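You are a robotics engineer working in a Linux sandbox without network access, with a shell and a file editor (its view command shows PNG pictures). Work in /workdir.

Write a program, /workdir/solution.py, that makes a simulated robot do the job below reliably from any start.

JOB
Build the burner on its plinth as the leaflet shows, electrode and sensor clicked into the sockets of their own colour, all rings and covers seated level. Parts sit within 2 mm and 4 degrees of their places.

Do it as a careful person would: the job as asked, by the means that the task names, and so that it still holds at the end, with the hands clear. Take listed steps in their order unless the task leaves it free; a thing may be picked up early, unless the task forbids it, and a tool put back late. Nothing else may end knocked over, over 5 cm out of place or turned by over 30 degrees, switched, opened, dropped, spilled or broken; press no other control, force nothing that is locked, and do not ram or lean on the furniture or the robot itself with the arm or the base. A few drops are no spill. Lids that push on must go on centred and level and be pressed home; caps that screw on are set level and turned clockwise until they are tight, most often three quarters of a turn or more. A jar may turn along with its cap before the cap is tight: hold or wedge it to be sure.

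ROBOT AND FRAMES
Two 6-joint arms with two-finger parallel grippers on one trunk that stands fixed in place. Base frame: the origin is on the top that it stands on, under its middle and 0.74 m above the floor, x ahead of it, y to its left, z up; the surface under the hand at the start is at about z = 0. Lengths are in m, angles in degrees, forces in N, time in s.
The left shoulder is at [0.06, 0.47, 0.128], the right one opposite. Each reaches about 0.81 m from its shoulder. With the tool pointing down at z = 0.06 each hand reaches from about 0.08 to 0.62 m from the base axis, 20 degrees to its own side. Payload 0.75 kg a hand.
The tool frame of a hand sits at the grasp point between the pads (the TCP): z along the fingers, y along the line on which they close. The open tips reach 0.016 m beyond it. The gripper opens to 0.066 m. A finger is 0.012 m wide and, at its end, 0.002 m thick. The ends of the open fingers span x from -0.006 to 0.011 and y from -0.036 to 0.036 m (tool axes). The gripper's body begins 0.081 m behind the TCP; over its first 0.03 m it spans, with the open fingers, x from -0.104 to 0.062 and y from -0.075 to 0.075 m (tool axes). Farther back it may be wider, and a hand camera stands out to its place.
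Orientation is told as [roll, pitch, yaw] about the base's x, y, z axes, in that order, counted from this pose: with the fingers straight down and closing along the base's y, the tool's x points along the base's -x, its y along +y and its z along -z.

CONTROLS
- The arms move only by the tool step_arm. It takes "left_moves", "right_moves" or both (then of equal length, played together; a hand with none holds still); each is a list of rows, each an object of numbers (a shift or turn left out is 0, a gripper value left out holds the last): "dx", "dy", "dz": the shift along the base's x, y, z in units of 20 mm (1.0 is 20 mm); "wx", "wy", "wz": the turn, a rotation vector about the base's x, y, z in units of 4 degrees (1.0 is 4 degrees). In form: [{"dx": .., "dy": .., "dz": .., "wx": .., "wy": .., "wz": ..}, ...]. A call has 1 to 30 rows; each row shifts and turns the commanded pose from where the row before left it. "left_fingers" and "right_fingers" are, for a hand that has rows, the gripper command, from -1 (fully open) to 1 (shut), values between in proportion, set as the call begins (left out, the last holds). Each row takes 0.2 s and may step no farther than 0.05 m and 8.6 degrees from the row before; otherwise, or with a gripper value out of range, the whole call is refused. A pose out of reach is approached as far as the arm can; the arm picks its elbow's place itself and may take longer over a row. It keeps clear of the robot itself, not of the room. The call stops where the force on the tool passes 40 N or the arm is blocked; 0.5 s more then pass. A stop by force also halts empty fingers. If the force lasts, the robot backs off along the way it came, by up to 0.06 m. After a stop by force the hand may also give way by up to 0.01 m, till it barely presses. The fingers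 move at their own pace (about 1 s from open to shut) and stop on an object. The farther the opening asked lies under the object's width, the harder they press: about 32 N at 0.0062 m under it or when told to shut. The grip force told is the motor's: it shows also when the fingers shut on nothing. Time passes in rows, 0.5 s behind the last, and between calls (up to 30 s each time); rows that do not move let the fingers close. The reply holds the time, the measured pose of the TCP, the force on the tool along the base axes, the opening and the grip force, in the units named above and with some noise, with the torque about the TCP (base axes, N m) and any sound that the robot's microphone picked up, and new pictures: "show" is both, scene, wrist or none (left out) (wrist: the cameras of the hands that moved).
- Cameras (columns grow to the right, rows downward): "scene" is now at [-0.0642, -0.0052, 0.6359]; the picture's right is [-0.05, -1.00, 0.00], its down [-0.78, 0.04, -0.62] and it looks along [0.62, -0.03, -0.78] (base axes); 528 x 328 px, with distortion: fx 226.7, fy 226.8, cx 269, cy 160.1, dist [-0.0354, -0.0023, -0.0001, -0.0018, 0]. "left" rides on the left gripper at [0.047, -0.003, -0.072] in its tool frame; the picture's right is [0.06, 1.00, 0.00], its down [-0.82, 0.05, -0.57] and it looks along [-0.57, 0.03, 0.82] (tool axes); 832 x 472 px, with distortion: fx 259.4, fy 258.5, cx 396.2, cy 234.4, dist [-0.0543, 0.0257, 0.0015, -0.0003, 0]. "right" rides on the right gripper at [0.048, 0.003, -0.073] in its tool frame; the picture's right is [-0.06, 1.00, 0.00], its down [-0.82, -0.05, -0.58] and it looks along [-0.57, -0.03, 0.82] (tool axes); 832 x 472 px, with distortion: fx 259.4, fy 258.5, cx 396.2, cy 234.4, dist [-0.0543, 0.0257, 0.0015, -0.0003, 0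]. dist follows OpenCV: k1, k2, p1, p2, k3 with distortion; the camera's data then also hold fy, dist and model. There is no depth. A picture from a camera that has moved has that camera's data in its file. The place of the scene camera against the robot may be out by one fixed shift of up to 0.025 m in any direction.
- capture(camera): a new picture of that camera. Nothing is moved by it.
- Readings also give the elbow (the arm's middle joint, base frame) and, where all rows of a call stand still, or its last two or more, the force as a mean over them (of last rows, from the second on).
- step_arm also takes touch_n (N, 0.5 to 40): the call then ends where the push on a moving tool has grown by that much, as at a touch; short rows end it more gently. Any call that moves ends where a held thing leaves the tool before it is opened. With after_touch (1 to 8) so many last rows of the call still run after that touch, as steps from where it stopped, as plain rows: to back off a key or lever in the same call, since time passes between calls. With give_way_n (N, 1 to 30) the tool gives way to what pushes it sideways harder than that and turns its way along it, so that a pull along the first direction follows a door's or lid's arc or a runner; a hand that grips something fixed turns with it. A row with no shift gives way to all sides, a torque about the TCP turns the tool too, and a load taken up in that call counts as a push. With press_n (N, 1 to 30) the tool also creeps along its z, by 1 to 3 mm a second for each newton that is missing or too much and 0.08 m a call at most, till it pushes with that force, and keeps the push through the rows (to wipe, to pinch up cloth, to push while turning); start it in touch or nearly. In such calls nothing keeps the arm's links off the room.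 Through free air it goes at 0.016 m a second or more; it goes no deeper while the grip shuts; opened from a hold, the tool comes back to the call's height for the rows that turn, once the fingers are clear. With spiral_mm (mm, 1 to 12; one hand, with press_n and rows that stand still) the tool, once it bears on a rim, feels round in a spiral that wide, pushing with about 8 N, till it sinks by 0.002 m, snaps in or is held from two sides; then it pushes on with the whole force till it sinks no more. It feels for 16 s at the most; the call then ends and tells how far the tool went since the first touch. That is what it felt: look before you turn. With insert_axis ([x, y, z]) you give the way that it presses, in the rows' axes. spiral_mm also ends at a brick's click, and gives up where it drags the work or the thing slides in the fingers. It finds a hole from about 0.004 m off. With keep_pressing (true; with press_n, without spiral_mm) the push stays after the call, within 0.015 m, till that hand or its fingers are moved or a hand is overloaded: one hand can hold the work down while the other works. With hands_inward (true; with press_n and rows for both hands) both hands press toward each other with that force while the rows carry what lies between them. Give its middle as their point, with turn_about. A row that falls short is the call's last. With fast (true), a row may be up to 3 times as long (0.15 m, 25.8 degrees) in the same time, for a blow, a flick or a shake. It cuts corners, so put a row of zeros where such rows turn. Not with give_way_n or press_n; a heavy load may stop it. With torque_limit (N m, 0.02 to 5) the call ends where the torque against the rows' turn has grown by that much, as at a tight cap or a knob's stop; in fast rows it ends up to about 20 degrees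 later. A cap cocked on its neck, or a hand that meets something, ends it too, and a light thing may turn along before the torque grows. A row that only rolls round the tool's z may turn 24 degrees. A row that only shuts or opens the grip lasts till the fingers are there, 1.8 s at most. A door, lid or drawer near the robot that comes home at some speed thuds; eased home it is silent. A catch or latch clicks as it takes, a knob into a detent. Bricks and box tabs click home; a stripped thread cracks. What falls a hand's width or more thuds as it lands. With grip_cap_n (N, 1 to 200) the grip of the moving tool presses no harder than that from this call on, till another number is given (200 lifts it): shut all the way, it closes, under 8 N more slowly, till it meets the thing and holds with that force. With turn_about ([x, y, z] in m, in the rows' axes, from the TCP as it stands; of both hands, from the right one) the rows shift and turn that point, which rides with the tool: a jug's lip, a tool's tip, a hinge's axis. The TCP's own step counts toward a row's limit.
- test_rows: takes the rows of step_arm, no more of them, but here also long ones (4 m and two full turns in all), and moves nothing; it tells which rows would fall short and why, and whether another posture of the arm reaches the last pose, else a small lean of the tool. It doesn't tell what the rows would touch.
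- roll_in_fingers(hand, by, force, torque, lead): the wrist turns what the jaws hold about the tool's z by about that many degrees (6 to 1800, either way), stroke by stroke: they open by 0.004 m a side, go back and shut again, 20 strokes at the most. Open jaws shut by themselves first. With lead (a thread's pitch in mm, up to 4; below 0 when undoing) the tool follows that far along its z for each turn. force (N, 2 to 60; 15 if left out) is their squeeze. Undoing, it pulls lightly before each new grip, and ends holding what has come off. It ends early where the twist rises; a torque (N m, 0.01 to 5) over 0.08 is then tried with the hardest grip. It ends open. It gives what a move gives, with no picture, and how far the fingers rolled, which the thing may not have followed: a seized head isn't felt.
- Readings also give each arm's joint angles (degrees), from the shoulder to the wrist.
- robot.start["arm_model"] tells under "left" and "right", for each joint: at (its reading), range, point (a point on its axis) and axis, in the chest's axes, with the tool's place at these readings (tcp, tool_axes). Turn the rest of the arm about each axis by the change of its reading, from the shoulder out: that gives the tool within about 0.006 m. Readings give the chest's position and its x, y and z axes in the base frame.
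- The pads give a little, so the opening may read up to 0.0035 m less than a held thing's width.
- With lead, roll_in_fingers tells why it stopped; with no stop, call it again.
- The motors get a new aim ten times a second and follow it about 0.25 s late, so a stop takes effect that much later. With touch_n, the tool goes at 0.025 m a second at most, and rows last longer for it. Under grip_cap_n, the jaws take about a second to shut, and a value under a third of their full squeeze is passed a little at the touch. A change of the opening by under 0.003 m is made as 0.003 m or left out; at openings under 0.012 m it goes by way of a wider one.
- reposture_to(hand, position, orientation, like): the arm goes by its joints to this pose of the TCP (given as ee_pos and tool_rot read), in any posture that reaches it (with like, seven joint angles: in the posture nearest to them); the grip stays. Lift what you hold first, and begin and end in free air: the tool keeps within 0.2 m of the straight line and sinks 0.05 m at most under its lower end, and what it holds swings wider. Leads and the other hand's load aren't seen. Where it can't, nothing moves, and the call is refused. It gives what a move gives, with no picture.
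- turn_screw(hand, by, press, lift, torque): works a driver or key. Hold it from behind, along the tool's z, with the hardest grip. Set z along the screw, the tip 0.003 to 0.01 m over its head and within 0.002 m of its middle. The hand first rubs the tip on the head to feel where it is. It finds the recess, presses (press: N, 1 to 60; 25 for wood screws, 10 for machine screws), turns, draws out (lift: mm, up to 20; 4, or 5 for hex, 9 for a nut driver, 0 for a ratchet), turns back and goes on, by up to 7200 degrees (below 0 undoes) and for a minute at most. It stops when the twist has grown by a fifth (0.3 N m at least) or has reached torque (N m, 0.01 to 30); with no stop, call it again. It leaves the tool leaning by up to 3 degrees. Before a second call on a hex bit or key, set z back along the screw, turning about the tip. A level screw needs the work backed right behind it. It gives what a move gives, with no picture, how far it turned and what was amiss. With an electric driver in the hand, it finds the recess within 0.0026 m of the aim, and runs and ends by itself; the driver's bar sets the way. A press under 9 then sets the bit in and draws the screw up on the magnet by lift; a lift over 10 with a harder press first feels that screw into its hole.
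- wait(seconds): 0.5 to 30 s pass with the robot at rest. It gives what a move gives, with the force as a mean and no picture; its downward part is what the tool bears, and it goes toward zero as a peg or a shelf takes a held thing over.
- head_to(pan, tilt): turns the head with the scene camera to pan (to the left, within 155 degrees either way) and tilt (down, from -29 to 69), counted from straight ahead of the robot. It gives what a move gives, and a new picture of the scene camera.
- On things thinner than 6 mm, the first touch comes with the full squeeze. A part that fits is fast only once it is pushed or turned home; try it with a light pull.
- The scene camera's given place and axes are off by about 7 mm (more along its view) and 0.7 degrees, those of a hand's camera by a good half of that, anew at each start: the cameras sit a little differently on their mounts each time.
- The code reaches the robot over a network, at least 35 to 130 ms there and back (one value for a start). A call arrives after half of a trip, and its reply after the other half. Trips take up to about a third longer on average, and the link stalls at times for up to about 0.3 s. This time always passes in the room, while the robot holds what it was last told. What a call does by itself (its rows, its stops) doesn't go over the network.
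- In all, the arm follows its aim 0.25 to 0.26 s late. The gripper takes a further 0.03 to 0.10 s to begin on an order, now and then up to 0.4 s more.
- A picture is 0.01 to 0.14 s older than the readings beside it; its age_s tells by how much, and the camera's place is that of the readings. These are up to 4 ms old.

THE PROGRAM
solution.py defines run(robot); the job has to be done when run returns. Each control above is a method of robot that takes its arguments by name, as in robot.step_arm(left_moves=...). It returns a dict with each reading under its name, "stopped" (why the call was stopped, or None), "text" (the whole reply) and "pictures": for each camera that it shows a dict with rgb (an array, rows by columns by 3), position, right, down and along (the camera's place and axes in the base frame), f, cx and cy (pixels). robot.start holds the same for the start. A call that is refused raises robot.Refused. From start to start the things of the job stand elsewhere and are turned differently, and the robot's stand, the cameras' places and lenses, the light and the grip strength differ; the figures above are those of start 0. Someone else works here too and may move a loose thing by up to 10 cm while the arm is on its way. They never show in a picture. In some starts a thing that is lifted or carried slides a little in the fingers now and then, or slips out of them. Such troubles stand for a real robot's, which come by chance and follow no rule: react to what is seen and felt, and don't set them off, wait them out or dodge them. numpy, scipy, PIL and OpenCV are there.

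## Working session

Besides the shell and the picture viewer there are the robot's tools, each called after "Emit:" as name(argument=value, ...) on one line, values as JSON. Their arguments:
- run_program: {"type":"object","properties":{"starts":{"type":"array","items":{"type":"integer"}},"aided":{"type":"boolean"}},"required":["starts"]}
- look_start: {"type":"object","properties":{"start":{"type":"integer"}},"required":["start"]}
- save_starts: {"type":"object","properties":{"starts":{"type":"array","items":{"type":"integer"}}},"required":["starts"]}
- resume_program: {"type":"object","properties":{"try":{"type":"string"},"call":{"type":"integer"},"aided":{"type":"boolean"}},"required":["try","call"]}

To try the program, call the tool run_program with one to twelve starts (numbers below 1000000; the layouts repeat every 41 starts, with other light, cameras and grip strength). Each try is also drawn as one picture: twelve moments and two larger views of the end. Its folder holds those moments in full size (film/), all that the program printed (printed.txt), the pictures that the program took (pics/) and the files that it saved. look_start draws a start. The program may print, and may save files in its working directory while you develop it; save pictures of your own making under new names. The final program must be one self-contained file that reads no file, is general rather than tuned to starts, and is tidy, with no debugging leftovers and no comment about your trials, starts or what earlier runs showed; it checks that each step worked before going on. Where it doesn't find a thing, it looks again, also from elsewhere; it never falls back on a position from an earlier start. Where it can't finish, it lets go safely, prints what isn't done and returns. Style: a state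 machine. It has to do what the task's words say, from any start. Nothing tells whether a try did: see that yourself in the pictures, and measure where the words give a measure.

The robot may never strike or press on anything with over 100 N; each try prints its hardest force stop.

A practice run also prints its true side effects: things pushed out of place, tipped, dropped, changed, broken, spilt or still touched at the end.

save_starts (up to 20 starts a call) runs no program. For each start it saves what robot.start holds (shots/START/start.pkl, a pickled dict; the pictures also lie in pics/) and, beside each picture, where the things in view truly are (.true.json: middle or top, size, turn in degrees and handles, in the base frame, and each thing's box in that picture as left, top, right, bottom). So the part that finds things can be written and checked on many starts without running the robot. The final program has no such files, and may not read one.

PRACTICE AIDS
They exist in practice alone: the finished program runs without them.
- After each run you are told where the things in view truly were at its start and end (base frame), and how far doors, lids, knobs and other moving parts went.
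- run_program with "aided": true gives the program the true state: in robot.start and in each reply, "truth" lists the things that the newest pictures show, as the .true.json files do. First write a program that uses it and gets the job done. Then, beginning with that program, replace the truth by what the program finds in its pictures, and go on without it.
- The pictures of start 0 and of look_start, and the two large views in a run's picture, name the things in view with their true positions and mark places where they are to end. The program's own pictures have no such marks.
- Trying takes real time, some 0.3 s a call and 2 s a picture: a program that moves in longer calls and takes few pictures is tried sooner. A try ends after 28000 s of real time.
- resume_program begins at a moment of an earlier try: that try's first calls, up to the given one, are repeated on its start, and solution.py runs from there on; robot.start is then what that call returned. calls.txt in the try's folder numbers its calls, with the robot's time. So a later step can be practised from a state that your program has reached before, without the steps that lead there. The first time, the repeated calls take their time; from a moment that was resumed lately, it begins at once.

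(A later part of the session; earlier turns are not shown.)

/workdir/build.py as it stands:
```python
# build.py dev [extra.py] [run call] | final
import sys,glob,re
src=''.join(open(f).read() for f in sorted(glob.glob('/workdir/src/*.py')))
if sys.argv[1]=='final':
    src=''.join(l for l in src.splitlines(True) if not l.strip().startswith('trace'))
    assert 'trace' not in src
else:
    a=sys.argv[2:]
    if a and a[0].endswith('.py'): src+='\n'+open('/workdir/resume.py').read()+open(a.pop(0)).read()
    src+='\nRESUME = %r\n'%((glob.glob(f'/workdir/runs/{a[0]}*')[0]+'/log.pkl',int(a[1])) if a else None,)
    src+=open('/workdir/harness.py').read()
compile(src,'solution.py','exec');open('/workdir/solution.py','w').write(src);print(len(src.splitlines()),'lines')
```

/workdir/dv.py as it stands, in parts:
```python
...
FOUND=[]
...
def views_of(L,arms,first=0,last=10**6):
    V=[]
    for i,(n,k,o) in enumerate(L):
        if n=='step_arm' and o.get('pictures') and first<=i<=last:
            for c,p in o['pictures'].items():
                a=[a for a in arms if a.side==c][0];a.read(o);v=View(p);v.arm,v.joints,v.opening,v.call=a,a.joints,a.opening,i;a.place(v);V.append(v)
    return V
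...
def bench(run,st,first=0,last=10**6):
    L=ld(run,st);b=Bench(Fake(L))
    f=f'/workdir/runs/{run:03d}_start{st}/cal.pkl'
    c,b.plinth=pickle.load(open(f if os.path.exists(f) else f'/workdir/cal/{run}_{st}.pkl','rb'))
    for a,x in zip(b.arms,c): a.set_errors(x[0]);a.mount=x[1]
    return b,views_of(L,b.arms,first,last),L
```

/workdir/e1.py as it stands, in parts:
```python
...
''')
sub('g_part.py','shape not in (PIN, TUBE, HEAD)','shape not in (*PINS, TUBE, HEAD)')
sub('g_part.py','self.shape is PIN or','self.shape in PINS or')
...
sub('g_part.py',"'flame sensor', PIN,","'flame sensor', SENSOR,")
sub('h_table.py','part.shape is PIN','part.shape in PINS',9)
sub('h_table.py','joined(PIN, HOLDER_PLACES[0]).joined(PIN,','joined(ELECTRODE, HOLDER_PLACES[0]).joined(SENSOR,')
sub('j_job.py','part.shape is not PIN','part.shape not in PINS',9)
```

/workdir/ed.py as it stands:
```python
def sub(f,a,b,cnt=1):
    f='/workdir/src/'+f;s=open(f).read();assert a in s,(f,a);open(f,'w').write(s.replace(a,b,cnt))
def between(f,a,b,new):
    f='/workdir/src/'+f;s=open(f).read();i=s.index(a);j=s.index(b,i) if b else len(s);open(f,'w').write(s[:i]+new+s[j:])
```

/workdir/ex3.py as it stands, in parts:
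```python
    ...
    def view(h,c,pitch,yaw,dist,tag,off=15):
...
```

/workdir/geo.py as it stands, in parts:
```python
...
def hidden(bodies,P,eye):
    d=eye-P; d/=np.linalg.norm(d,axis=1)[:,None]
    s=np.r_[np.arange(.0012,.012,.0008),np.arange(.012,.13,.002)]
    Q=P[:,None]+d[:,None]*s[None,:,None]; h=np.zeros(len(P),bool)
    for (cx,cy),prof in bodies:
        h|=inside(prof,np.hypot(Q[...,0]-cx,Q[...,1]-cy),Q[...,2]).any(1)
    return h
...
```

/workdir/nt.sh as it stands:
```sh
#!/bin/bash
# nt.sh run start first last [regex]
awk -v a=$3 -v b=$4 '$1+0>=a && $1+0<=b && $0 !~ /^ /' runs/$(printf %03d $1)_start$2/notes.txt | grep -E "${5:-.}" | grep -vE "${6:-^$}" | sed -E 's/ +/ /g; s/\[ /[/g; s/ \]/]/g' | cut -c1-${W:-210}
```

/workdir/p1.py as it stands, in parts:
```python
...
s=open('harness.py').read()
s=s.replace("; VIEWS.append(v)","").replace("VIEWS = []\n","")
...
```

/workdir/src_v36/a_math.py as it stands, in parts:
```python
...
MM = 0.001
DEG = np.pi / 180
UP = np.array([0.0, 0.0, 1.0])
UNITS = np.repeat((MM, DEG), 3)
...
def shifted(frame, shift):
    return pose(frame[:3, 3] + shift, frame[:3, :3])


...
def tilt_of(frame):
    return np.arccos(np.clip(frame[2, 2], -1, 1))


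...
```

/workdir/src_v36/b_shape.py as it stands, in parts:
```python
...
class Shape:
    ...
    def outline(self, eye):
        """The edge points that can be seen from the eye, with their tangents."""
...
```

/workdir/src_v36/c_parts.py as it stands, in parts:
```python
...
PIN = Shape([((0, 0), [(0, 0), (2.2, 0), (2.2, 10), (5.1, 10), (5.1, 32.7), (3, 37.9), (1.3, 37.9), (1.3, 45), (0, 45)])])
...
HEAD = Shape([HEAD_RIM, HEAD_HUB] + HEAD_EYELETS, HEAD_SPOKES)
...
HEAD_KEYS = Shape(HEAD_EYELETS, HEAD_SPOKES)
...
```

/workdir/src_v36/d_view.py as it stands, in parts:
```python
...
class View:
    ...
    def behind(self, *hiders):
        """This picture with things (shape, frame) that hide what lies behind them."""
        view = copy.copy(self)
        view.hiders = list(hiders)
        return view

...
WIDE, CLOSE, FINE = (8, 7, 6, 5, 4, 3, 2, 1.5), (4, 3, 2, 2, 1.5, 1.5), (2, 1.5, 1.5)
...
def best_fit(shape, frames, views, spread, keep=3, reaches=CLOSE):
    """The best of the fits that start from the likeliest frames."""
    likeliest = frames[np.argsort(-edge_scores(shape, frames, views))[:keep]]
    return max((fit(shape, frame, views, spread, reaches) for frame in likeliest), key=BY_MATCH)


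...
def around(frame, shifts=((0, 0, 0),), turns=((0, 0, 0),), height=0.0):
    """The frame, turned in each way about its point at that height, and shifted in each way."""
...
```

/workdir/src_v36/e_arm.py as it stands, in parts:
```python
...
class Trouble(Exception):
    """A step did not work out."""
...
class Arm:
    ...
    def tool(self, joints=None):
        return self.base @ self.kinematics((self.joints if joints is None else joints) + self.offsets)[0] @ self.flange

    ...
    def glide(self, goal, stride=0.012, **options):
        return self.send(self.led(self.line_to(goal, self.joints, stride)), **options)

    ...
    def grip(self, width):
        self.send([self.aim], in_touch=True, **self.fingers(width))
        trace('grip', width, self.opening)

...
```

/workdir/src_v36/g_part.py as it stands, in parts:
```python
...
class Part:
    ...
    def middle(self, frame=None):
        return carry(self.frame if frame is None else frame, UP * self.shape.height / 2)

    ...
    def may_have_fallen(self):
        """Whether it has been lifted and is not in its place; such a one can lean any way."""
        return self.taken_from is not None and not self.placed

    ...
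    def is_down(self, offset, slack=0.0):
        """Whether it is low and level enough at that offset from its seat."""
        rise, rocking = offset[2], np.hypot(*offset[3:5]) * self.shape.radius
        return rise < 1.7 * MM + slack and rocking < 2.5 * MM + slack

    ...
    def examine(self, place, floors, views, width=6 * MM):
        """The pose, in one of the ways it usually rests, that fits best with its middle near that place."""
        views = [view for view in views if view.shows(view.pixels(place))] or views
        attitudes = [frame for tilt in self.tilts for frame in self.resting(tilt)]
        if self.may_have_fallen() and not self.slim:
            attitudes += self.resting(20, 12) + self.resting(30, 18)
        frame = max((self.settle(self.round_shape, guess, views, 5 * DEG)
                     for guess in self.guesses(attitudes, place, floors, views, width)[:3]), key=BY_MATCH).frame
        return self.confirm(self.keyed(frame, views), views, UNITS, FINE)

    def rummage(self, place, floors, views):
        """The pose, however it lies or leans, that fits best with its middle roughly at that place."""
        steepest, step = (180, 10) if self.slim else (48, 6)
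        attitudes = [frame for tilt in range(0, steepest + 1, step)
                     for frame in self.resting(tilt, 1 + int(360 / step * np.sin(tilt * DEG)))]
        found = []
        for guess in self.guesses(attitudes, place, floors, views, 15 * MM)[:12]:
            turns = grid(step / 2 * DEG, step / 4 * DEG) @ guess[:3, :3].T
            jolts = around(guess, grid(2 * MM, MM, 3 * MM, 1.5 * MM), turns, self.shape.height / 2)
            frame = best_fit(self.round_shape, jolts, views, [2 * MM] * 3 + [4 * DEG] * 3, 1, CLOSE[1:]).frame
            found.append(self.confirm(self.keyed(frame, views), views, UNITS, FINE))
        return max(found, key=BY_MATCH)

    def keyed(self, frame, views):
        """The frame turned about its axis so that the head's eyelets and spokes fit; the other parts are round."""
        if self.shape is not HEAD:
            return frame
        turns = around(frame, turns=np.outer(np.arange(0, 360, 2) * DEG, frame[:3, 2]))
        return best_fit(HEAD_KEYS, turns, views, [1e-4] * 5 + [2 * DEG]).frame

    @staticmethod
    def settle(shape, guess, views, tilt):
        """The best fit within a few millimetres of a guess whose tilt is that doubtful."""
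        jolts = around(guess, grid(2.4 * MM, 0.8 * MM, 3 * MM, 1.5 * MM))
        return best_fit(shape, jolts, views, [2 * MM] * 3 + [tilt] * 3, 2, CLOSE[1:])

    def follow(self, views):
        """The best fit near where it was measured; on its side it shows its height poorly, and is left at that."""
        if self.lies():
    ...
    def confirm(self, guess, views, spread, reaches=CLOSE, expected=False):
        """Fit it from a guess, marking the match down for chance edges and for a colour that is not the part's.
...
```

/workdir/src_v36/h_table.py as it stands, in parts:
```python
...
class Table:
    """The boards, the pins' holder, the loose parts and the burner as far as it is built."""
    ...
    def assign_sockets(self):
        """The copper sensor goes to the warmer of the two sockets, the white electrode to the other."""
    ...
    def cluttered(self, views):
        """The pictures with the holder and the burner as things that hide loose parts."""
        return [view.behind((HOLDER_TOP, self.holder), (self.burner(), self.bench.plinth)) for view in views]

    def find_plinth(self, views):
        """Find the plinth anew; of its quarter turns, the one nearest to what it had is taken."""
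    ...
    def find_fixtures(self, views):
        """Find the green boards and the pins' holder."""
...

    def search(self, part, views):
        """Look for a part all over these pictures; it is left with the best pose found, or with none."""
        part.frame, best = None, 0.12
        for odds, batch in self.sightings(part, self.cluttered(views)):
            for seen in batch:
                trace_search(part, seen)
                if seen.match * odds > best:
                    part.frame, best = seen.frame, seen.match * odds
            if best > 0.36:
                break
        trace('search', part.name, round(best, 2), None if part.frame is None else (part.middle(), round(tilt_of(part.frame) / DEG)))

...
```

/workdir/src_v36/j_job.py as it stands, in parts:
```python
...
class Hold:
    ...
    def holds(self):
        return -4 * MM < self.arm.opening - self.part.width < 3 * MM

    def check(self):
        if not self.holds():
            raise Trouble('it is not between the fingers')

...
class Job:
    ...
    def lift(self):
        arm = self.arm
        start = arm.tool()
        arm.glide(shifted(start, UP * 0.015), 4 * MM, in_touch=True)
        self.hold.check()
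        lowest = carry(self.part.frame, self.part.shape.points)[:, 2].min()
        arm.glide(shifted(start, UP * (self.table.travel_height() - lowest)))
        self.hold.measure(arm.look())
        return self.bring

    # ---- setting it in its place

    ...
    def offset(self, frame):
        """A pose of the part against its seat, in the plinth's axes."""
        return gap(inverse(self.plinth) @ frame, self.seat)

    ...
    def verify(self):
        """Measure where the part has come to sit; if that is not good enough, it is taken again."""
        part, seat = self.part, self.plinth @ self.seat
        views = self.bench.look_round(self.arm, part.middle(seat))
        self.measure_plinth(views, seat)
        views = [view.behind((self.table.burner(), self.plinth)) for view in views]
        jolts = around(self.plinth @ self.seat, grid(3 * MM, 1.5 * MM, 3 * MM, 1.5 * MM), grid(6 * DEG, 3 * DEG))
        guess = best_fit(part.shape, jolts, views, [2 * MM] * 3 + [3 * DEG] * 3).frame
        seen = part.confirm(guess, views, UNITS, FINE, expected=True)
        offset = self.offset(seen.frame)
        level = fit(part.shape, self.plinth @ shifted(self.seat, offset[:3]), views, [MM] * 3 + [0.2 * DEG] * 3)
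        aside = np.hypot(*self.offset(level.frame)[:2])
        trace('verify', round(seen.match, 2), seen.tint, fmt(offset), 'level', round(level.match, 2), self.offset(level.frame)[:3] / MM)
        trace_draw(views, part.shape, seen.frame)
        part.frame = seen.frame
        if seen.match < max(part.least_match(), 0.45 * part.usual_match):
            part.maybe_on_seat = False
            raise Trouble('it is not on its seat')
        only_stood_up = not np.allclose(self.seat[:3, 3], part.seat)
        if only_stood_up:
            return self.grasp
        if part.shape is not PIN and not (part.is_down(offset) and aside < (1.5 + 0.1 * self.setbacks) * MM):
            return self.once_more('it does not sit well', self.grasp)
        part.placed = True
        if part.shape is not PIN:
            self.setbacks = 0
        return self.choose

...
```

```bash
cd /workdir; W=170 ./nt.sh 36 132 560 1444 'DROP|search b|inspect|SETBACK|!!|last look|grip 0 |verify 0|hold|heard' '==' | head -90; python3 -c "
import cv2,glob,numpy as np
ims=[cv2.resize(cv2.imread(sorted(glob.glob(f'runs/036_start{s}/film/*'))[-1])[130:290,200:500],None,fx=2.5,fy=2.5) for s in (132,141)]
cv2.imwrite('v/a.png',np.hstack(ims))"
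```

```text
596 845.5 search black cover 0.75 (array([0.152, -0.272, 0.005]), 4)
596 845.5 search brass crown 0.47 (array([0.277, -0.184, 0.022]), 1)
611 887.9 inspect 0.43 [0.52 0.59] [0.181 -0.108 -0.93] [0.277 -0.184 0.012] 0.3
616 910.8 last look 0.46 0.52 [0.44 0.57] [0.2 0.3 -0.1][0.07 -0.24 -0.]
619 914.8 grip 0 0.0431
622 918.9 hold 0.56 154 [-0.1 -0. -1.4][0.13 0.12 -0.] slid 0.56 [-0.1 -0. -1.4][0.11 0.1 -0.] 
625 922.1 hold 0.56 154 [-0. -0. -1.6][0.07 -0.05 -0.] slid 0.56 [-0. -0. -1.6][0.05 -0.05 -0.] 
630 927.2 hold 0.53 154 [0. -0. -1.5][0.03 -0.01 0.] slid 0.53 [0. -0. -1.5][0.02 -0.02 0.] 
632 929.3 hold 0.52 154 [0. -0.1 -1.5][0.05 0.03 0.] slid 0.52 [0. -0.1 -1.5][0.05 0.03 0.] 
637 935.3 hold 0.55 139 [-0. -0. -1.4][0. 0.04 0.] slid 0.56 [-0. -0. -1.4][-0. 0.04 0.] 
652 950.8 verify 0.46 [0.54 0.5] [0.1 -0.6 -0.1][-0.59 0.86 0.01] level 0.45 [0.41 -0.475 -0.046]
659 959.6 inspect 0.82 [0.43 0.28] [-0.05 0.242 -0.272] [0.152 -0.272 -0.002] 0.3
664 966.7 last look 0.7 0.75 [0.29 0.27] [0.4 0.2 1.][0.04 -0.2 -0.]
668 971.2 grip 0 0.0477
670 977.3 DROP black cover [-0.086 -0.132 0.108]
671 979.4 heard ['heard: thud'] 2
672 981.0 SETBACK it is not between the fingers
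700 1009.6 search black cover 0.37 (array([0.061, 0.614, 0.007]), 22)
710 1028.1 inspect 0.0 [1.19 0.43] [17.323 -11.148 5.697] [0.078 0.598 0.009] 46.2
710 1028.1 SETBACK it is not where it was seen
763 1084.9 search black cover 0.53 (array([0.278, -0.038, 0.045]), 3)
767 1121.2 !! None ["left hand out of reach, approached as far as the arm can: row 18 (row 18: the arm would meet the robot's body; short by 0.005 m and 1.0 degrees)"]
780 1135.8 inspect 0.27 [0.47 0.19] [-9.756 3.609 16.04] [0.265 -0.034 0.055] 31.3
785 1171.1 last look 0.27 0.29 [0.88 0.12] [1.9 1.5 -2.1][-0.07 -0.17 0.05]
788 1174.3 heard ['heard: pop'] 1
789 1175.4 heard ['heard: snap'] 2
790 1176.4 heard ['heard: pop'] 1
793 1179.7 !! stopped in row 3 (left hand): the force on the tool passed its limit at 40 N (the readings are from after the stop); the commanded pose is now the measured 
793 1179.7 SETBACK the arm was stopped on its way
846 1234.4 search black cover 0.52 (array([0.277, -0.034, 0.044]), 2)
856 1276.0 heard ['heard: pop'] 0
856 1276.0 grip 0 0.0015
861 1280.8 heard ['heard: snap'] 1
872 1295.4 grip 0 0.0015
876 1299.3 heard ['heard: snap'] 2
894 1321.2 inspect 0.09 [0.45 0.41] [15.363 -6.13 42.293] [0.292 -0.038 0.08] 19.9
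894 1321.2 SETBACK it is not where it was seen
922 1380.6 search black cover 0.54 (array([0.274, -0.006, 0.066]), 8)
927 1412.7 !! None ["right hand out of reach, approached as far as the arm can: row 8 (row 8: the arm would meet the robot's body; short by 0.005 m and 2.0 degrees)"]
937 1424.5 inspect 0.37 [0.49 0.23] [3.857 11.875 -6.933] [0.275 0.008 0.054] 33.4
942 1460.0 last look 0.37 0.35 [0.87 0.14] [0.4 0.8 -0.9][0.13 -0.23 -0.15]
953 1471.6 !! stopped in row 2 (right hand): the force on the tool passed its limit at 40 N (the readings are from after the stop); the commanded pose is now the measured
963 1479.9 SETBACK the fingers do not get round it
1016 1533.7 search black cover 0.43 (array([0.309, -0.006, 0.059]), 20)
1031 1582.0 inspect 0.29 [0.51 0.39] [0.358 -13.334 -2.107] [0.307 -0.016 0.053] 46.1
1036 1618.8 last look 0.41 0.34 [0.54 0.35] [2. -6.3 0.][0. -0. -0.06]
1044 1630.4 grip 0 0.0453
1045 1632.3 SETBACK it is not between the fingers
1098 1686.5 search black cover 0.37 (array([0.273, -0.008, 0.068]), 12)
1100 1720.2 heard ['heard: thud'] 2
1103 1723.2 !! None ["right hand out of reach, approached as far as the arm can: row 8 (row 8: the arm would meet the robot's body; short by 0.004 m and 1.0 degrees)"]
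1113 1735.3 inspect 0.55 [0.47 0.21] [11.985 11.339 -23.603] [0.285 0.001 0.038] 20.9
1118 1764.5 last look 0.36 0.11 [0.37 0.22] [2.3 -0.3 0.3][-0.08 0.09 -0.03]
1118 1764.5 SETBACK it was moved
1171 1818.5 search black cover 0.36 (array([0.383, -0.258, 0.015]), 3)
1186 1846.6 inspect 0.12 [0.59 0.41] [-1.726 -0.336 3.242] [0.382 -0.256 0.012] 15.0
1186 1846.6 SETBACK it is not where it was seen
1239 1906.1 search black cover 0.41 (array([0.273, -0.006, 0.059]), 14)
1254 1954.7 inspect 0.42 [0.42 0.22] [11.684 15.182 -0.403] [0.281 0.011 0.054] 35.7
1259 1984.3 last look 0.46 0.15 [1.34 0.11] [0.7 1.4 -2.7][0.26 0. -0.17]
1262 1992.2 grip 0 0.062
1264 1994.7 SETBACK it is not between the fingers
1317 2049.1 search black cover 0.56 (array([0.348, -0.028, 0.062]), 12)
1332 2096.8 inspect 0.16 [0.71 0.16] [4.34 10.697 -16.933] [0.35 -0.016 0.039] 21.9
1332 2096.8 SETBACK it is not where it was seen
1384 2173.3 search black cover 0.3 (array([0.242, -0.145, 0.027]), 12)
1399 2221.2 inspect 0.47 [0.24 0.33] [1.878 -5.086 -13.192] [0.243 -0.154 0.008] 35.9
1404 2258.2 last look 0.53 0.52 [0.15 0.39] [-0.1 0. 0.2][0.21 -0.24 0.17]
1407 2261.7 grip 0 0.0477
1410 2266.0 hold 0.7 36 [0. -0. -1.1][-0.07 -0.17 0.05] slid 0.7 [0. -0. -1.1][-0.08 -0.14 0.05] 
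1413 2269.7 hold 0.39 35 [0.1 0. -0.5][0.06 -0.38 -0.] slid 0.5 [0. -0. 0.2][0. -3.02 0.] 
1418 2275.0 hold 0.25 35 [0.1 0.1 -0.6][0.06 -0.44 -0.] slid 0.47 [1.1 -0. -1.4][-0.03 -0.25 0.] ADOPTED
1423 2279.0 hold 0.5 35 [0. 0. 0.1][-0.04 -0.02 -0.] slid 0.5 [0. 0. 0.1][-0.04 -0.02 -0.] 
1426 2283.1 hold 0.41 34 [0. 0.1 -0.][0.04 -0.14 0.] slid 0.41 [0. 0.1 -0.][0.04 -0.14 0.] 
1442 2299.9 verify 0.56 [0.28 0.26] [-0. -0.3 -2.][-1.81 -1.24 -0.04] level 0.48 [-0.247 -0.012 -2.101]
```

View /workdir/v/a.png

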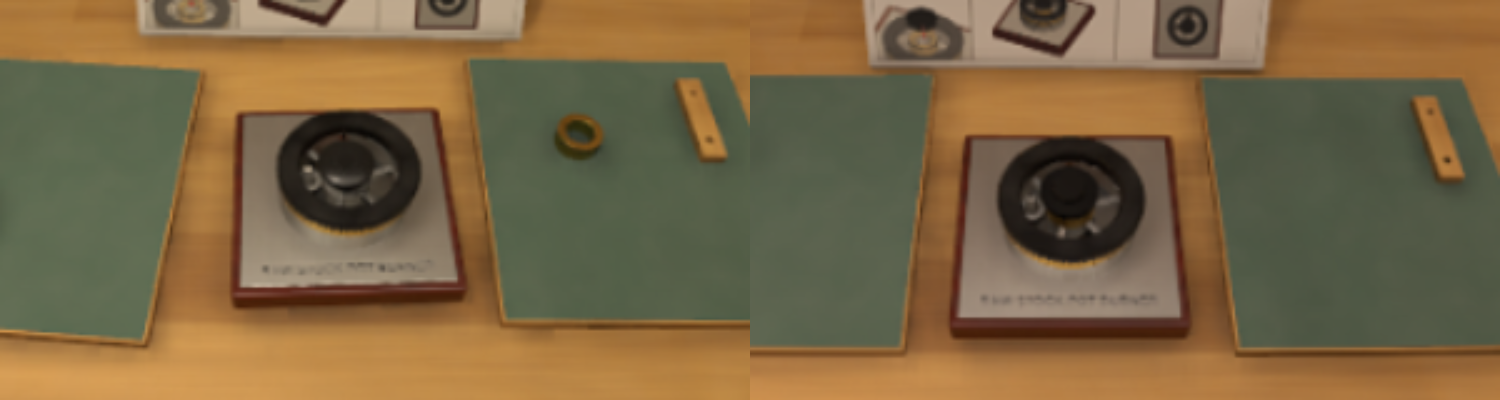

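```bash
cd /workdir; cat > t83.py <<'EOF'
import glob,re,collections,numpy as np
C=collections.Counter();R=collections.defaultdict(list);n=0
for f in sorted(glob.glob('runs/0[23][0-9]_*/notes.txt')):
    r=int(f[5:8])
    if r<22 or r in (27,28,29,32,33): continue
    n+=1;part='-';forced=False
    for l in open(f):
        m=re.search(r'== (\w+) (.*)',l)
        if m: state,part=m.groups()
        if 'DROP' in l: forced=True
        if 'SETBACK' in l:
            if not forced and state in('lift','bring','align') and ('between' in l or 'stopped' in l): C[part,state]+=1
            forced=False
        m=re.search(r' verify [\d.]+ \[.*?\] \[(.*?)\]',l)
        if m and r>=30: R[part].append(float(m.group(1).split()[2]))
print(n,C)
for k,v in R.items(): print(k,len(v),np.round(np.percentile(v,[0,3,10,50,90,97,100]),1))
EOF
python3 t83.py
cat > t84.py <<'EOF'
# share of the outline that is not hidden, for sightings of a fallen cover
from dv import *
def share(part,f,views): return sum(len(v.outline(part.shape,f)[0]) for v in views)/max(1,sum(len(v.behind().outline(part.shape,f)[0]) for v in views))
for run,st,k,spans in eval(sys.argv[1]):
    N=[l for l in open(f'/workdir/runs/{run:03d}_start{st}/notes.txt') if l[:1].isdigit()]
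    first=min(int(l.split()[0]) for l in N if '== survey' in l);f1=min(int(l.split()[0]) for l in N if 'find plinth' in l)
    b,V,L=bench(run,st,0,f1);b.views=[v for v in V if v.call<first];t=Table(b);t.assign_sockets();t.find_fixtures([v for v in V if v.call>=first])
    for j,p in enumerate(t.parts): p.placed=j<k
    part=t.parts[k];part.taken_from=np.eye(4)
    for a,e in spans:
        S=views_of(L,b.arms,a,e);t.find_plinth(S);FOUND.clear();t0=time.time();t.search(part,S);C=t.cluttered(S)
        print(st,a,len(S),round(time.time()-t0),*[f'{np.int32(part.middle(s.frame)/MM)}t{tilt_of(s.frame)/DEG:.0f} m{s.match:.2f} s{share(part,s.frame,C):.2f};' for _,s in sorted(FOUND,key=lambda x:-x[1].match)[:6]],flush=True)
EOF
timeout 400 python3 t84.py "[(36,132,7,[(673,700),(711,763)])]" > /tmp/a.txt 2>&1 & timeout 400 python3 t84.py "[(35,120,7,[(536,564),(571,622)])]" > /tmp/b.txt 2>&1; wait; cat /tmp/a.txt /tmp/b.txt; grep DROP runs/035_start120/notes.txt
```

```text
97 Counter({('spark electrode', 'bring'): 6, ('brass ring', 'lift'): 3, ('brass crown', 'lift'): 2, ('black cover', 'lift'): 2, ('spoked head', 'lift'): 2, ('black ring', 'lift'): 1, ('spoked head', 'bring'): 1, ('brass ring', 'bring'): 1})
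spark electrode 54 [0.6 0.9 0.9 1.4 1.8 1.9 2. ]
flame sensor 50 [0.2 0.5 0.7 1.  1.4 1.5 1.6]
mixing tube 46 [-0.6 -0.4 -0.2  0.   0.3  0.5  0.7]
spoked head 46 [-0.2 -0.1 -0.   0.1  0.2  0.3  0.4]
brass ring 45 [-0.9 -0.2 -0.1  0.4  0.9  1.2  1.4]
black ring 44 [-0.7 -0.5 -0.4 -0.2  0.   0.1  0.1]
brass crown 44 [-1.2 -0.8 -0.5 -0.1  0.2  0.3  0.4]
black cover 54 [-2.  -1.  -1.  -0.4  2.3  2.5  3.5]
132 673 8 4 [ 61 613   7]t22 m0.37 s1.00; [ 242 -151   19]t10 m0.28 s1.00; [ 213 -565   19]t10 m0.12 s1.00; [ 245 -611   17]t14 m0.07 s1.00; [ 218 -571   16]t9 m0.04 s1.00; [348 105   4]t4 m0.00 s0.85;
132 711 16 31 [278 -37  44]t3 m0.53 s0.05; [274  -9  67]t11 m0.44 s0.41; [346 -25  65]t23 m0.34 s0.33; [ 242 -149   16]t22 m0.26 s1.00; [ 242 -149   16]t22 m0.26 s1.00; [311 -21  67]t14 m0.16 s0.71;
120 536 8 18 [266   7  57]t16 m0.66 s0.33; [336 -23  65]t22 m0.46 s0.21; [ 156 -621   16]t37 m0.34 s1.00; [ 297 -577   19]t26 m0.22 s1.00; [280 -13  40]t20 m0.12 s0.11; [ 214 -560   22]t12 m0.03 s1.00;
120 571 16 27 [265   2  64]t10 m0.53 s0.31; [292 -43  75]t20 m0.45 s0.56; [279 -10  63]t36 m0.34 s0.43; [338 -20  63]t12 m0.32 s0.15; [273 -19  65]t36 m0.31 s0.57; [ 246 -605   20]t20 m0.06 s1.00;
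535 742.3 DROP black cover [ 0.292 -0.044  0.101]
```

```bash
cd /workdir; cat > /tmp/e.py <<'EOF'
from ed import *
sub('g_part.py','''        return self.confirm(self.keyed(frame, views), views, UNITS, FINE)

    def rummage''','''        return self.appraise(frame, views)

    def rummage''')
sub('g_part.py','''            found.append(self.confirm(self.keyed(frame, views), views, UNITS, FINE))''','''            found.append(self.appraise(frame, views))''')
between('g_part.py','    def keyed(self','    @staticmethod','''    def appraise(self, frame, views):
        """Finish a fit of its round outline: turn the head by its spokes, and doubt a wide part that is mostly hidden."""
        if self.shape is HEAD:
            turns = around(frame, turns=np.outer(np.arange(0, 360, 2) * DEG, frame[:3, 2]))
            frame = best_fit(HEAD_KEYS, turns, views, [1e-4] * 5 + [2 * DEG]).frame
        seen = self.confirm(frame, views, UNITS, FINE)
        if not self.slim:
            unhidden = sum(len(view.behind().outline(self.shape, seen.frame)[0]) for view in views)
            seen.match *= min(seen.count / (0.7 * unhidden + 1), 1) ** 2
        return seen

''')
sub('h_table.py','''                if seen.match * odds > best:
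                    part.frame, best = seen.frame, seen.match * odds
''','''                rating = seen.match * odds * (0.6 if self.far_from_way(part, seen.frame) else 1)
                if rating > best:
                    part.frame, best = seen.frame, rating
''')
sub('h_table.py','''    def search(self''','''    def far_from_way(self, part, frame):
        """Whether the part has been lifted, and that pose is far from the way on which it was to be carried."""
        if not part.may_have_fallen():
            return False
        way = np.linspace(part.taken_from[:2, 3], self.bench.plinth[:2, 3], 20)
        return np.linalg.norm(way - frame[:2, 3], axis=1).min() > 0.15

    def search(self''')
sub('j_job.py','''        arm = self.arm
        start = arm.tool()
        arm.glide(shifted(start, UP * 0.015), 4 * MM, in_touch=True)
        self.hold.check()
''','''        arm = self.arm
        start = arm.tool()
        arm.glide(shifted(start, UP * 0.015), 4 * MM, in_touch=True)
        if arm.opening > 4 * MM and not self.hold.holds():
            arm.glide(start, 4 * MM, in_touch=True)
            arm.grip(arm.opening + 8 * MM)
            self.hold = None
            raise Trouble('the grip is wrong')
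        self.hold.check()
''')
sub('j_job.py','''        if part.shape is not PIN and not (part.is_down(offset) and aside < (1.5 + 0.1 * self.setbacks) * MM):
''','''        sits_well = part.is_down(offset) and offset[2] > -1.7 * MM and aside < (1.5 + 0.1 * self.setbacks) * MM
        if part.shape is not PIN and not sits_well:
''')
EOF
PYTHONPATH=. python3 /tmp/e.py; python3 build.py dev; sed -i "s/print(st,a,len(S),round(time.time()-t0),/print(st,a,len(S),round(time.time()-t0),np.int32(part.middle()\/MM),'|',/" t84.py
(timeout 500 python3 t84.py "[(36,132,7,[(673,700),(711,763)])]"; python3 t82.py "[(128,4,322,350,351,358,(339,84,36))]" /tmp/a.png) > /tmp/a.txt 2>&1 & timeout 500 python3 t84.py "[(35,120,7,[(536,564),(571,622)])]" > /tmp/b.txt 2>&1; wait; cat /tmp/a.txt /tmp/b.txt
```

```text
2007 lines
132 673 8 31 [ 242 -151   19] | [ 61 613   7]t22 m0.37 s1.00; [ 61 613   7]t22 m0.37 s1.00; [ 242 -151   19]t10 m0.28 s1.00; [ 242 -151   19]t10 m0.28 s1.00; [ 63 605  16]t32 m0.23 s1.00; [ 248 -612   22]t12 m0.14 s1.00;
132 711 16 49 [ 242 -149   16] | [ 242 -149   16]t22 m0.26 s1.00; [ 242 -149   16]t22 m0.26 s1.00; [311 -21  67]t14 m0.14 s0.71; [274  -9  67]t11 m0.13 s0.41; [ 245 -608   19]t12 m0.12 s1.00; [ 245 -608   19]t12 m0.11 s1.00;
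128 8 2 search [344.  83.  36.] 30 (339, 84, 36) [np.float64(0.44), np.float64(0.02), np.float64(0.01)] 5
  rummage 0.33 [343.  82.  36.] 31 34
  plan left [396.  98.  45.] tool tilt 31 open 0.025799999999999997 crowd [0.34]
120 536 8 30 [ 156 -621   16] | [ 156 -621   16]t37 m0.34 s1.00; [ 297 -577   19]t26 m0.22 s1.00; [266   7  57]t16 m0.12 s0.33; [336 -23  65]t22 m0.06 s0.21; [290  -2  52]t30 m0.04 s0.25; [ 214 -560   22]t12 m0.03 s1.00;
120 571 16 46 [292 -43  75] | [292 -43  75]t20 m0.26 s0.56; [273 -19  65]t36 m0.18 s0.57; [265   2  64]t10 m0.11 s0.31; [279 -10  63]t36 m0.08 s0.43; [ 246 -605   20]t20 m0.06 s1.00; [ 246 -605   20]t20 m0.06 s1.00;
```

```bash
cd /workdir; python3 build.py final; cat src/b_shape.py; head -12 solution.py; python3 -m pyflakes solution.py 2>&1 | head; awk 'length>130' solution.py | wc -l; awk '{ if (length>m) m=length } END {print m}' solution.py
```

```text
1904 lines

# ---------------------------------------------------------------- shapes

class Shape:
    """Turned bodies and straight edges, given in mm in a thing's own frame (z up from its foot).

    A body is ((x, y), corners): the place of its axis and the (radius, height) corners of its section.
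    A smooth shape shows no edges but its contour.
    """

    def __init__(self, bodies=(), lines=(), smooth=False):
        self.bodies, self.lines, self.smooth = list(bodies), list(lines), smooth
        points, tangents, faces = [], [], []
        for axis, corners in bodies:
            for (radius, height), following in zip(corners, corners[1:]):
                faces.append((*axis, radius, height, *following))
            for radius, height in set(corners):
                if radius > 0:
                    angle = np.linspace(0, 2 * np.pi, 14 + int(1.4 * radius), endpoint=False)
                    outward = np.c_[np.cos(angle), np.sin(angle), 0 * angle]
                    points.append(outward * radius + (*axis, height))
                    tangents.append(np.cross(UP, outward))
        for start, end in np.array(lines, float):
            count = max(6, int(np.linalg.norm(end - start) / 4))
            points.append(start + np.outer((np.arange(count) + 0.5) / count, end - start))
            tangents.append(np.tile(unit(end - start), (count, 1)))
        self.points = np.vstack(points) * MM
        self.tangents = np.vstack(tangents)
        self.faces = np.array(faces, float).reshape(-1, 6) * MM
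        self.height = self.points[:, 2].max()
        self.radius = np.hypot(*self.points[:, :2].T).max()

    def joined(self, other, place):
        """This shape with another one standing on it at that place (mm)."""
        bodies = [(np.add(axis, place[:2]), [(radius, height + place[2]) for radius, height in corners])
                  for axis, corners in other.bodies]
        return Shape(self.bodies + bodies, self.lines + [np.add(line, place) for line in other.lines])

    def skin(self):
        """Points about a millimetre apart all over the turned faces."""
        found = []
        for x, y, r0, z0, r1, z1 in self.faces:
            for share in np.linspace(0, 1, 3 + int(np.hypot(r1 - r0, z1 - z0) / MM))[1:-1]:
                radius, height = r0 + share * (r1 - r0), z0 + share * (z1 - z0)
                angle = np.linspace(0, 2 * np.pi, 4 + int(6 * radius / MM), endpoint=False)
                found.append(np.c_[x + radius * np.cos(angle), y + radius * np.sin(angle), height + 0 * angle])
        return np.vstack(found)

    def flanks(self, eye):
        """Points along the contours of the outer walls, as seen from the eye."""
        found = [np.zeros((0, 3))]
        for x, y, radius, low, upper_radius, high in self.faces:
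            distance = np.hypot(eye[0] - x, eye[1] - y)
            if radius == upper_radius and high - low > 4 * MM and distance > 1.2 * radius:
                heights = np.arange(low + MM, high - MM / 2, 1.5 * MM)
                for side in (-1, 1):
                    angle = np.arctan2(eye[1] - y, eye[0] - x) + side * np.arccos(radius / distance)
                    found.append(np.outer(heights, UP) + (x + radius * np.cos(angle), y + radius * np.sin(angle), 0))
        return np.vstack(found)

    def hides(self, points, eye):
        """Which of the points lie behind one of the faces, as seen from the eye."""
        way = unit(eye - points)
        x, y, r0, z0, r1, z1 = self.faces.T
        px, py, pz = points[:, :1] - x, points[:, 1:2] - y, points[:, 2:] - z0
        wx, wy, wz = way[:, :1], way[:, 1:2], way[:, 2:] + 1e-9
        rise = np.where(z1 == z0, 1e-6, z1 - z0)
        slope = (r1 - r0) / rise
        radius, growth = r0 + slope * pz, slope * wz
        a = wx * wx + wy * wy - growth * growth
        b = px * wx + py * wy - radius * growth
        square = b * b - a * (px * px + py * py - radius * radius)
        hidden = np.zeros(len(points), bool)
        for sign in (-1, 1):
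            distance = (sign * np.sqrt(np.abs(square)) - b) / a
            share = (pz + distance * wz) / rise
            hidden |= ((square > 0) & (distance > 0.5 * MM) & (share >= 0) & (share <= 1)).any(1)
        return hidden

    def outline(self, eye):
        """The edge points that can be seen from the eye, with their tangents."""
        flanks = self.flanks(eye)
        points = np.vstack([self.points, flanks])
        tangents = np.vstack([self.tangents, np.tile(UP, (len(flanks), 1))])
        shown = ~self.hides(points, eye)
        if self.smooth:
            shown &= ~self.hides(points, 2 * points - eye)
        return points[shown], tangents[shown]


def rectangle(half_x, half_y, height):
    corners = [(half_x * a, half_y * b, height) for a, b in ((1, 1), (-1, 1), (-1, -1), (1, -1))]
    return list(zip(corners, corners[1:] + corners[:1]))
import collections
import copy
import functools
import itertools
import operator
import re

import cv2
import numpy as np
from scipy.linalg import eigh
from scipy.optimize import least_squares
from scipy.spatial.transform import Rotation
python3.13: No module named pyflakes
5
136
```

```bash
cd /workdir && ls && wc -l src/*.py solution.py && cat build.py && head -60 src/a_math.py
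```

```text
an1.py
an2.py
an3.py
an4.py
an5.py
an6.py
an7.py
an8.py
an9.py
armx.py
ba.py
base.py
build.py
c_parts_old.py
cal
cal35.pkl
drops_true.pkl
ds.py
dumph.py
dv.py
e1.py
ed.py
ex1.py
ex10.py
ex11.py
ex12.py
ex13.py
ex14.py
ex15.py
ex16.py
ex17.py
ex18.py
ex19.py
ex2.py
ex3.py
ex4.py
ex5.py
ex6.py
ex7.py
ex8.py
ex9.py
final_v31.py
fing.pkl
g_c.py
g_f.py
g_f2.py
g_p.py
g_pl.py
g_pl2.py
geo.py
harness.py
holds
hs.py
hv.py
kin.py
lg.py
mon.txt
mont.py
nt.sh
o1.txt
o2.txt
p1.py
p2.py
p3.py
p4.py
p5.py
p6.py
p7.py
p8.py
pics
pl.pkl
pl2.pkl
plot.py
replay.py
resume.py
runs
sh.py
shots
snap.py
snaps
solution.py
src
src_v15
src_v18
src_v20
src_v23
src_v25
src_v27
src_v30
src_v31
src_v34
src_v36
st.py
st2.py
st3.py
start0
survey.py
t1.py
t10.py
t11.py
t12.py
t13.py
t14.py
t15.py
t16.py
t17.py
t18.py
t19.py
t2.py
t20.py
t21.py
t22.py
t23.py
t24.py
t25.py
t26.py
t27.py
t28.py
t29.py
t3.py
t30.py
t31.py
t32.py
t33.py
t34.py
t35.py
t36.py
t37.py
t38.py
t39.py
t4.py
t40.py
t41.py
t42.py
t43.py
t44.py
t45.py
t46.py
t47.py
t48.py
t5.py
t50.py
t51.py
t52.py
t53.py
t54.py
t55.py
t56.py
t57.py
t58.py
t59.py
t6.py
t60.py
t61.py
t62.py
t63.py
t64.py
t65.py
t66.py
t67.py
t7.py
t70.py
t71.py
t72.py
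t73.py
t74.py
t75.py
t76.py
t77.py
t78.py
t79.py
t8.py
t80.py
t81.py
t82.py
t83.py
t84.py
t9.py
tile.py
v
    96 src/a_math.py
    94 src/b_shape.py
    60 src/c_parts.py
   295 src/d_view.py
   339 src/e_arm.py
   174 src/f_bench.py
   161 src/g_part.py
   209 src/h_table.py
    99 src/i_plan.py
   431 src/j_job.py
  1904 solution.py
  3862 total
# build.py dev [extra.py] [run call] | final
import sys,glob,re
src=''.join(open(f).read() for f in sorted(glob.glob('/workdir/src/*.py')))
if sys.argv[1]=='final':
    src=''.join(l for l in src.splitlines(True) if not l.strip().startswith('trace'))
    assert 'trace' not in src
else:
    a=sys.argv[2:]
    if a and a[0].endswith('.py'): src+='\n'+open('/workdir/resume.py').read()+open(a.pop(0)).read()
    src+='\nRESUME = %r\n'%((glob.glob(f'/workdir/runs/{a[0]}*')[0]+'/log.pkl',int(a[1])) if a else None,)
    src+=open('/workdir/harness.py').read()
compile(src,'solution.py','exec');open('/workdir/solution.py','w').write(src);print(len(src.splitlines()),'lines')
import collections
import copy
import functools
import itertools
import operator
import re

import cv2
import numpy as np
from scipy.linalg import eigh
from scipy.optimize import least_squares
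from scipy.spatial.transform import Rotation

MM = 0.001
DEG = np.pi / 180
UP = np.array([0.0, 0.0, 1.0])
UNITS = np.repeat((MM, DEG), 3)
FINGERS_DOWN = np.diag([-1.0, 1.0, -1.0])


# ---------------------------------------------------------------- rigid motions

def turn(vector):
    return cv2.Rodrigues(np.asarray(vector, float))[0]


def turn_vector(matrix):
    return Rotation.from_matrix(matrix).as_rotvec()


def pose(place=(0, 0, 0), axes=None):
    result = np.eye(4)
    result[:3, 3] = place
    if axes is not None:
        result[:3, :3] = axes
    return result


def level_pose(x, y, z, yaw=0.0):
    return pose((x, y, z), turn(UP * yaw))


def spun(frame, angles):
    return np.array([frame @ level_pose(0, 0, 0, angle) for angle in angles])


def hand_pose(place, yaw, pitch=0.0):
    return pose(place, turn(UP * yaw) @ turn([0, pitch, 0]) @ FINGERS_DOWN)


def inverse(frame):
    return pose(-frame[:3, :3].T @ frame[:3, 3], frame[:3, :3].T)


def carry(frame, points):
    return np.asarray(points, float) @ frame[:3, :3].T + frame[:3, 3]


def nudged(frame, step):
    """The frame shifted by step[:3] and turned about its origin by step[3:], both in the outer axes."""
```

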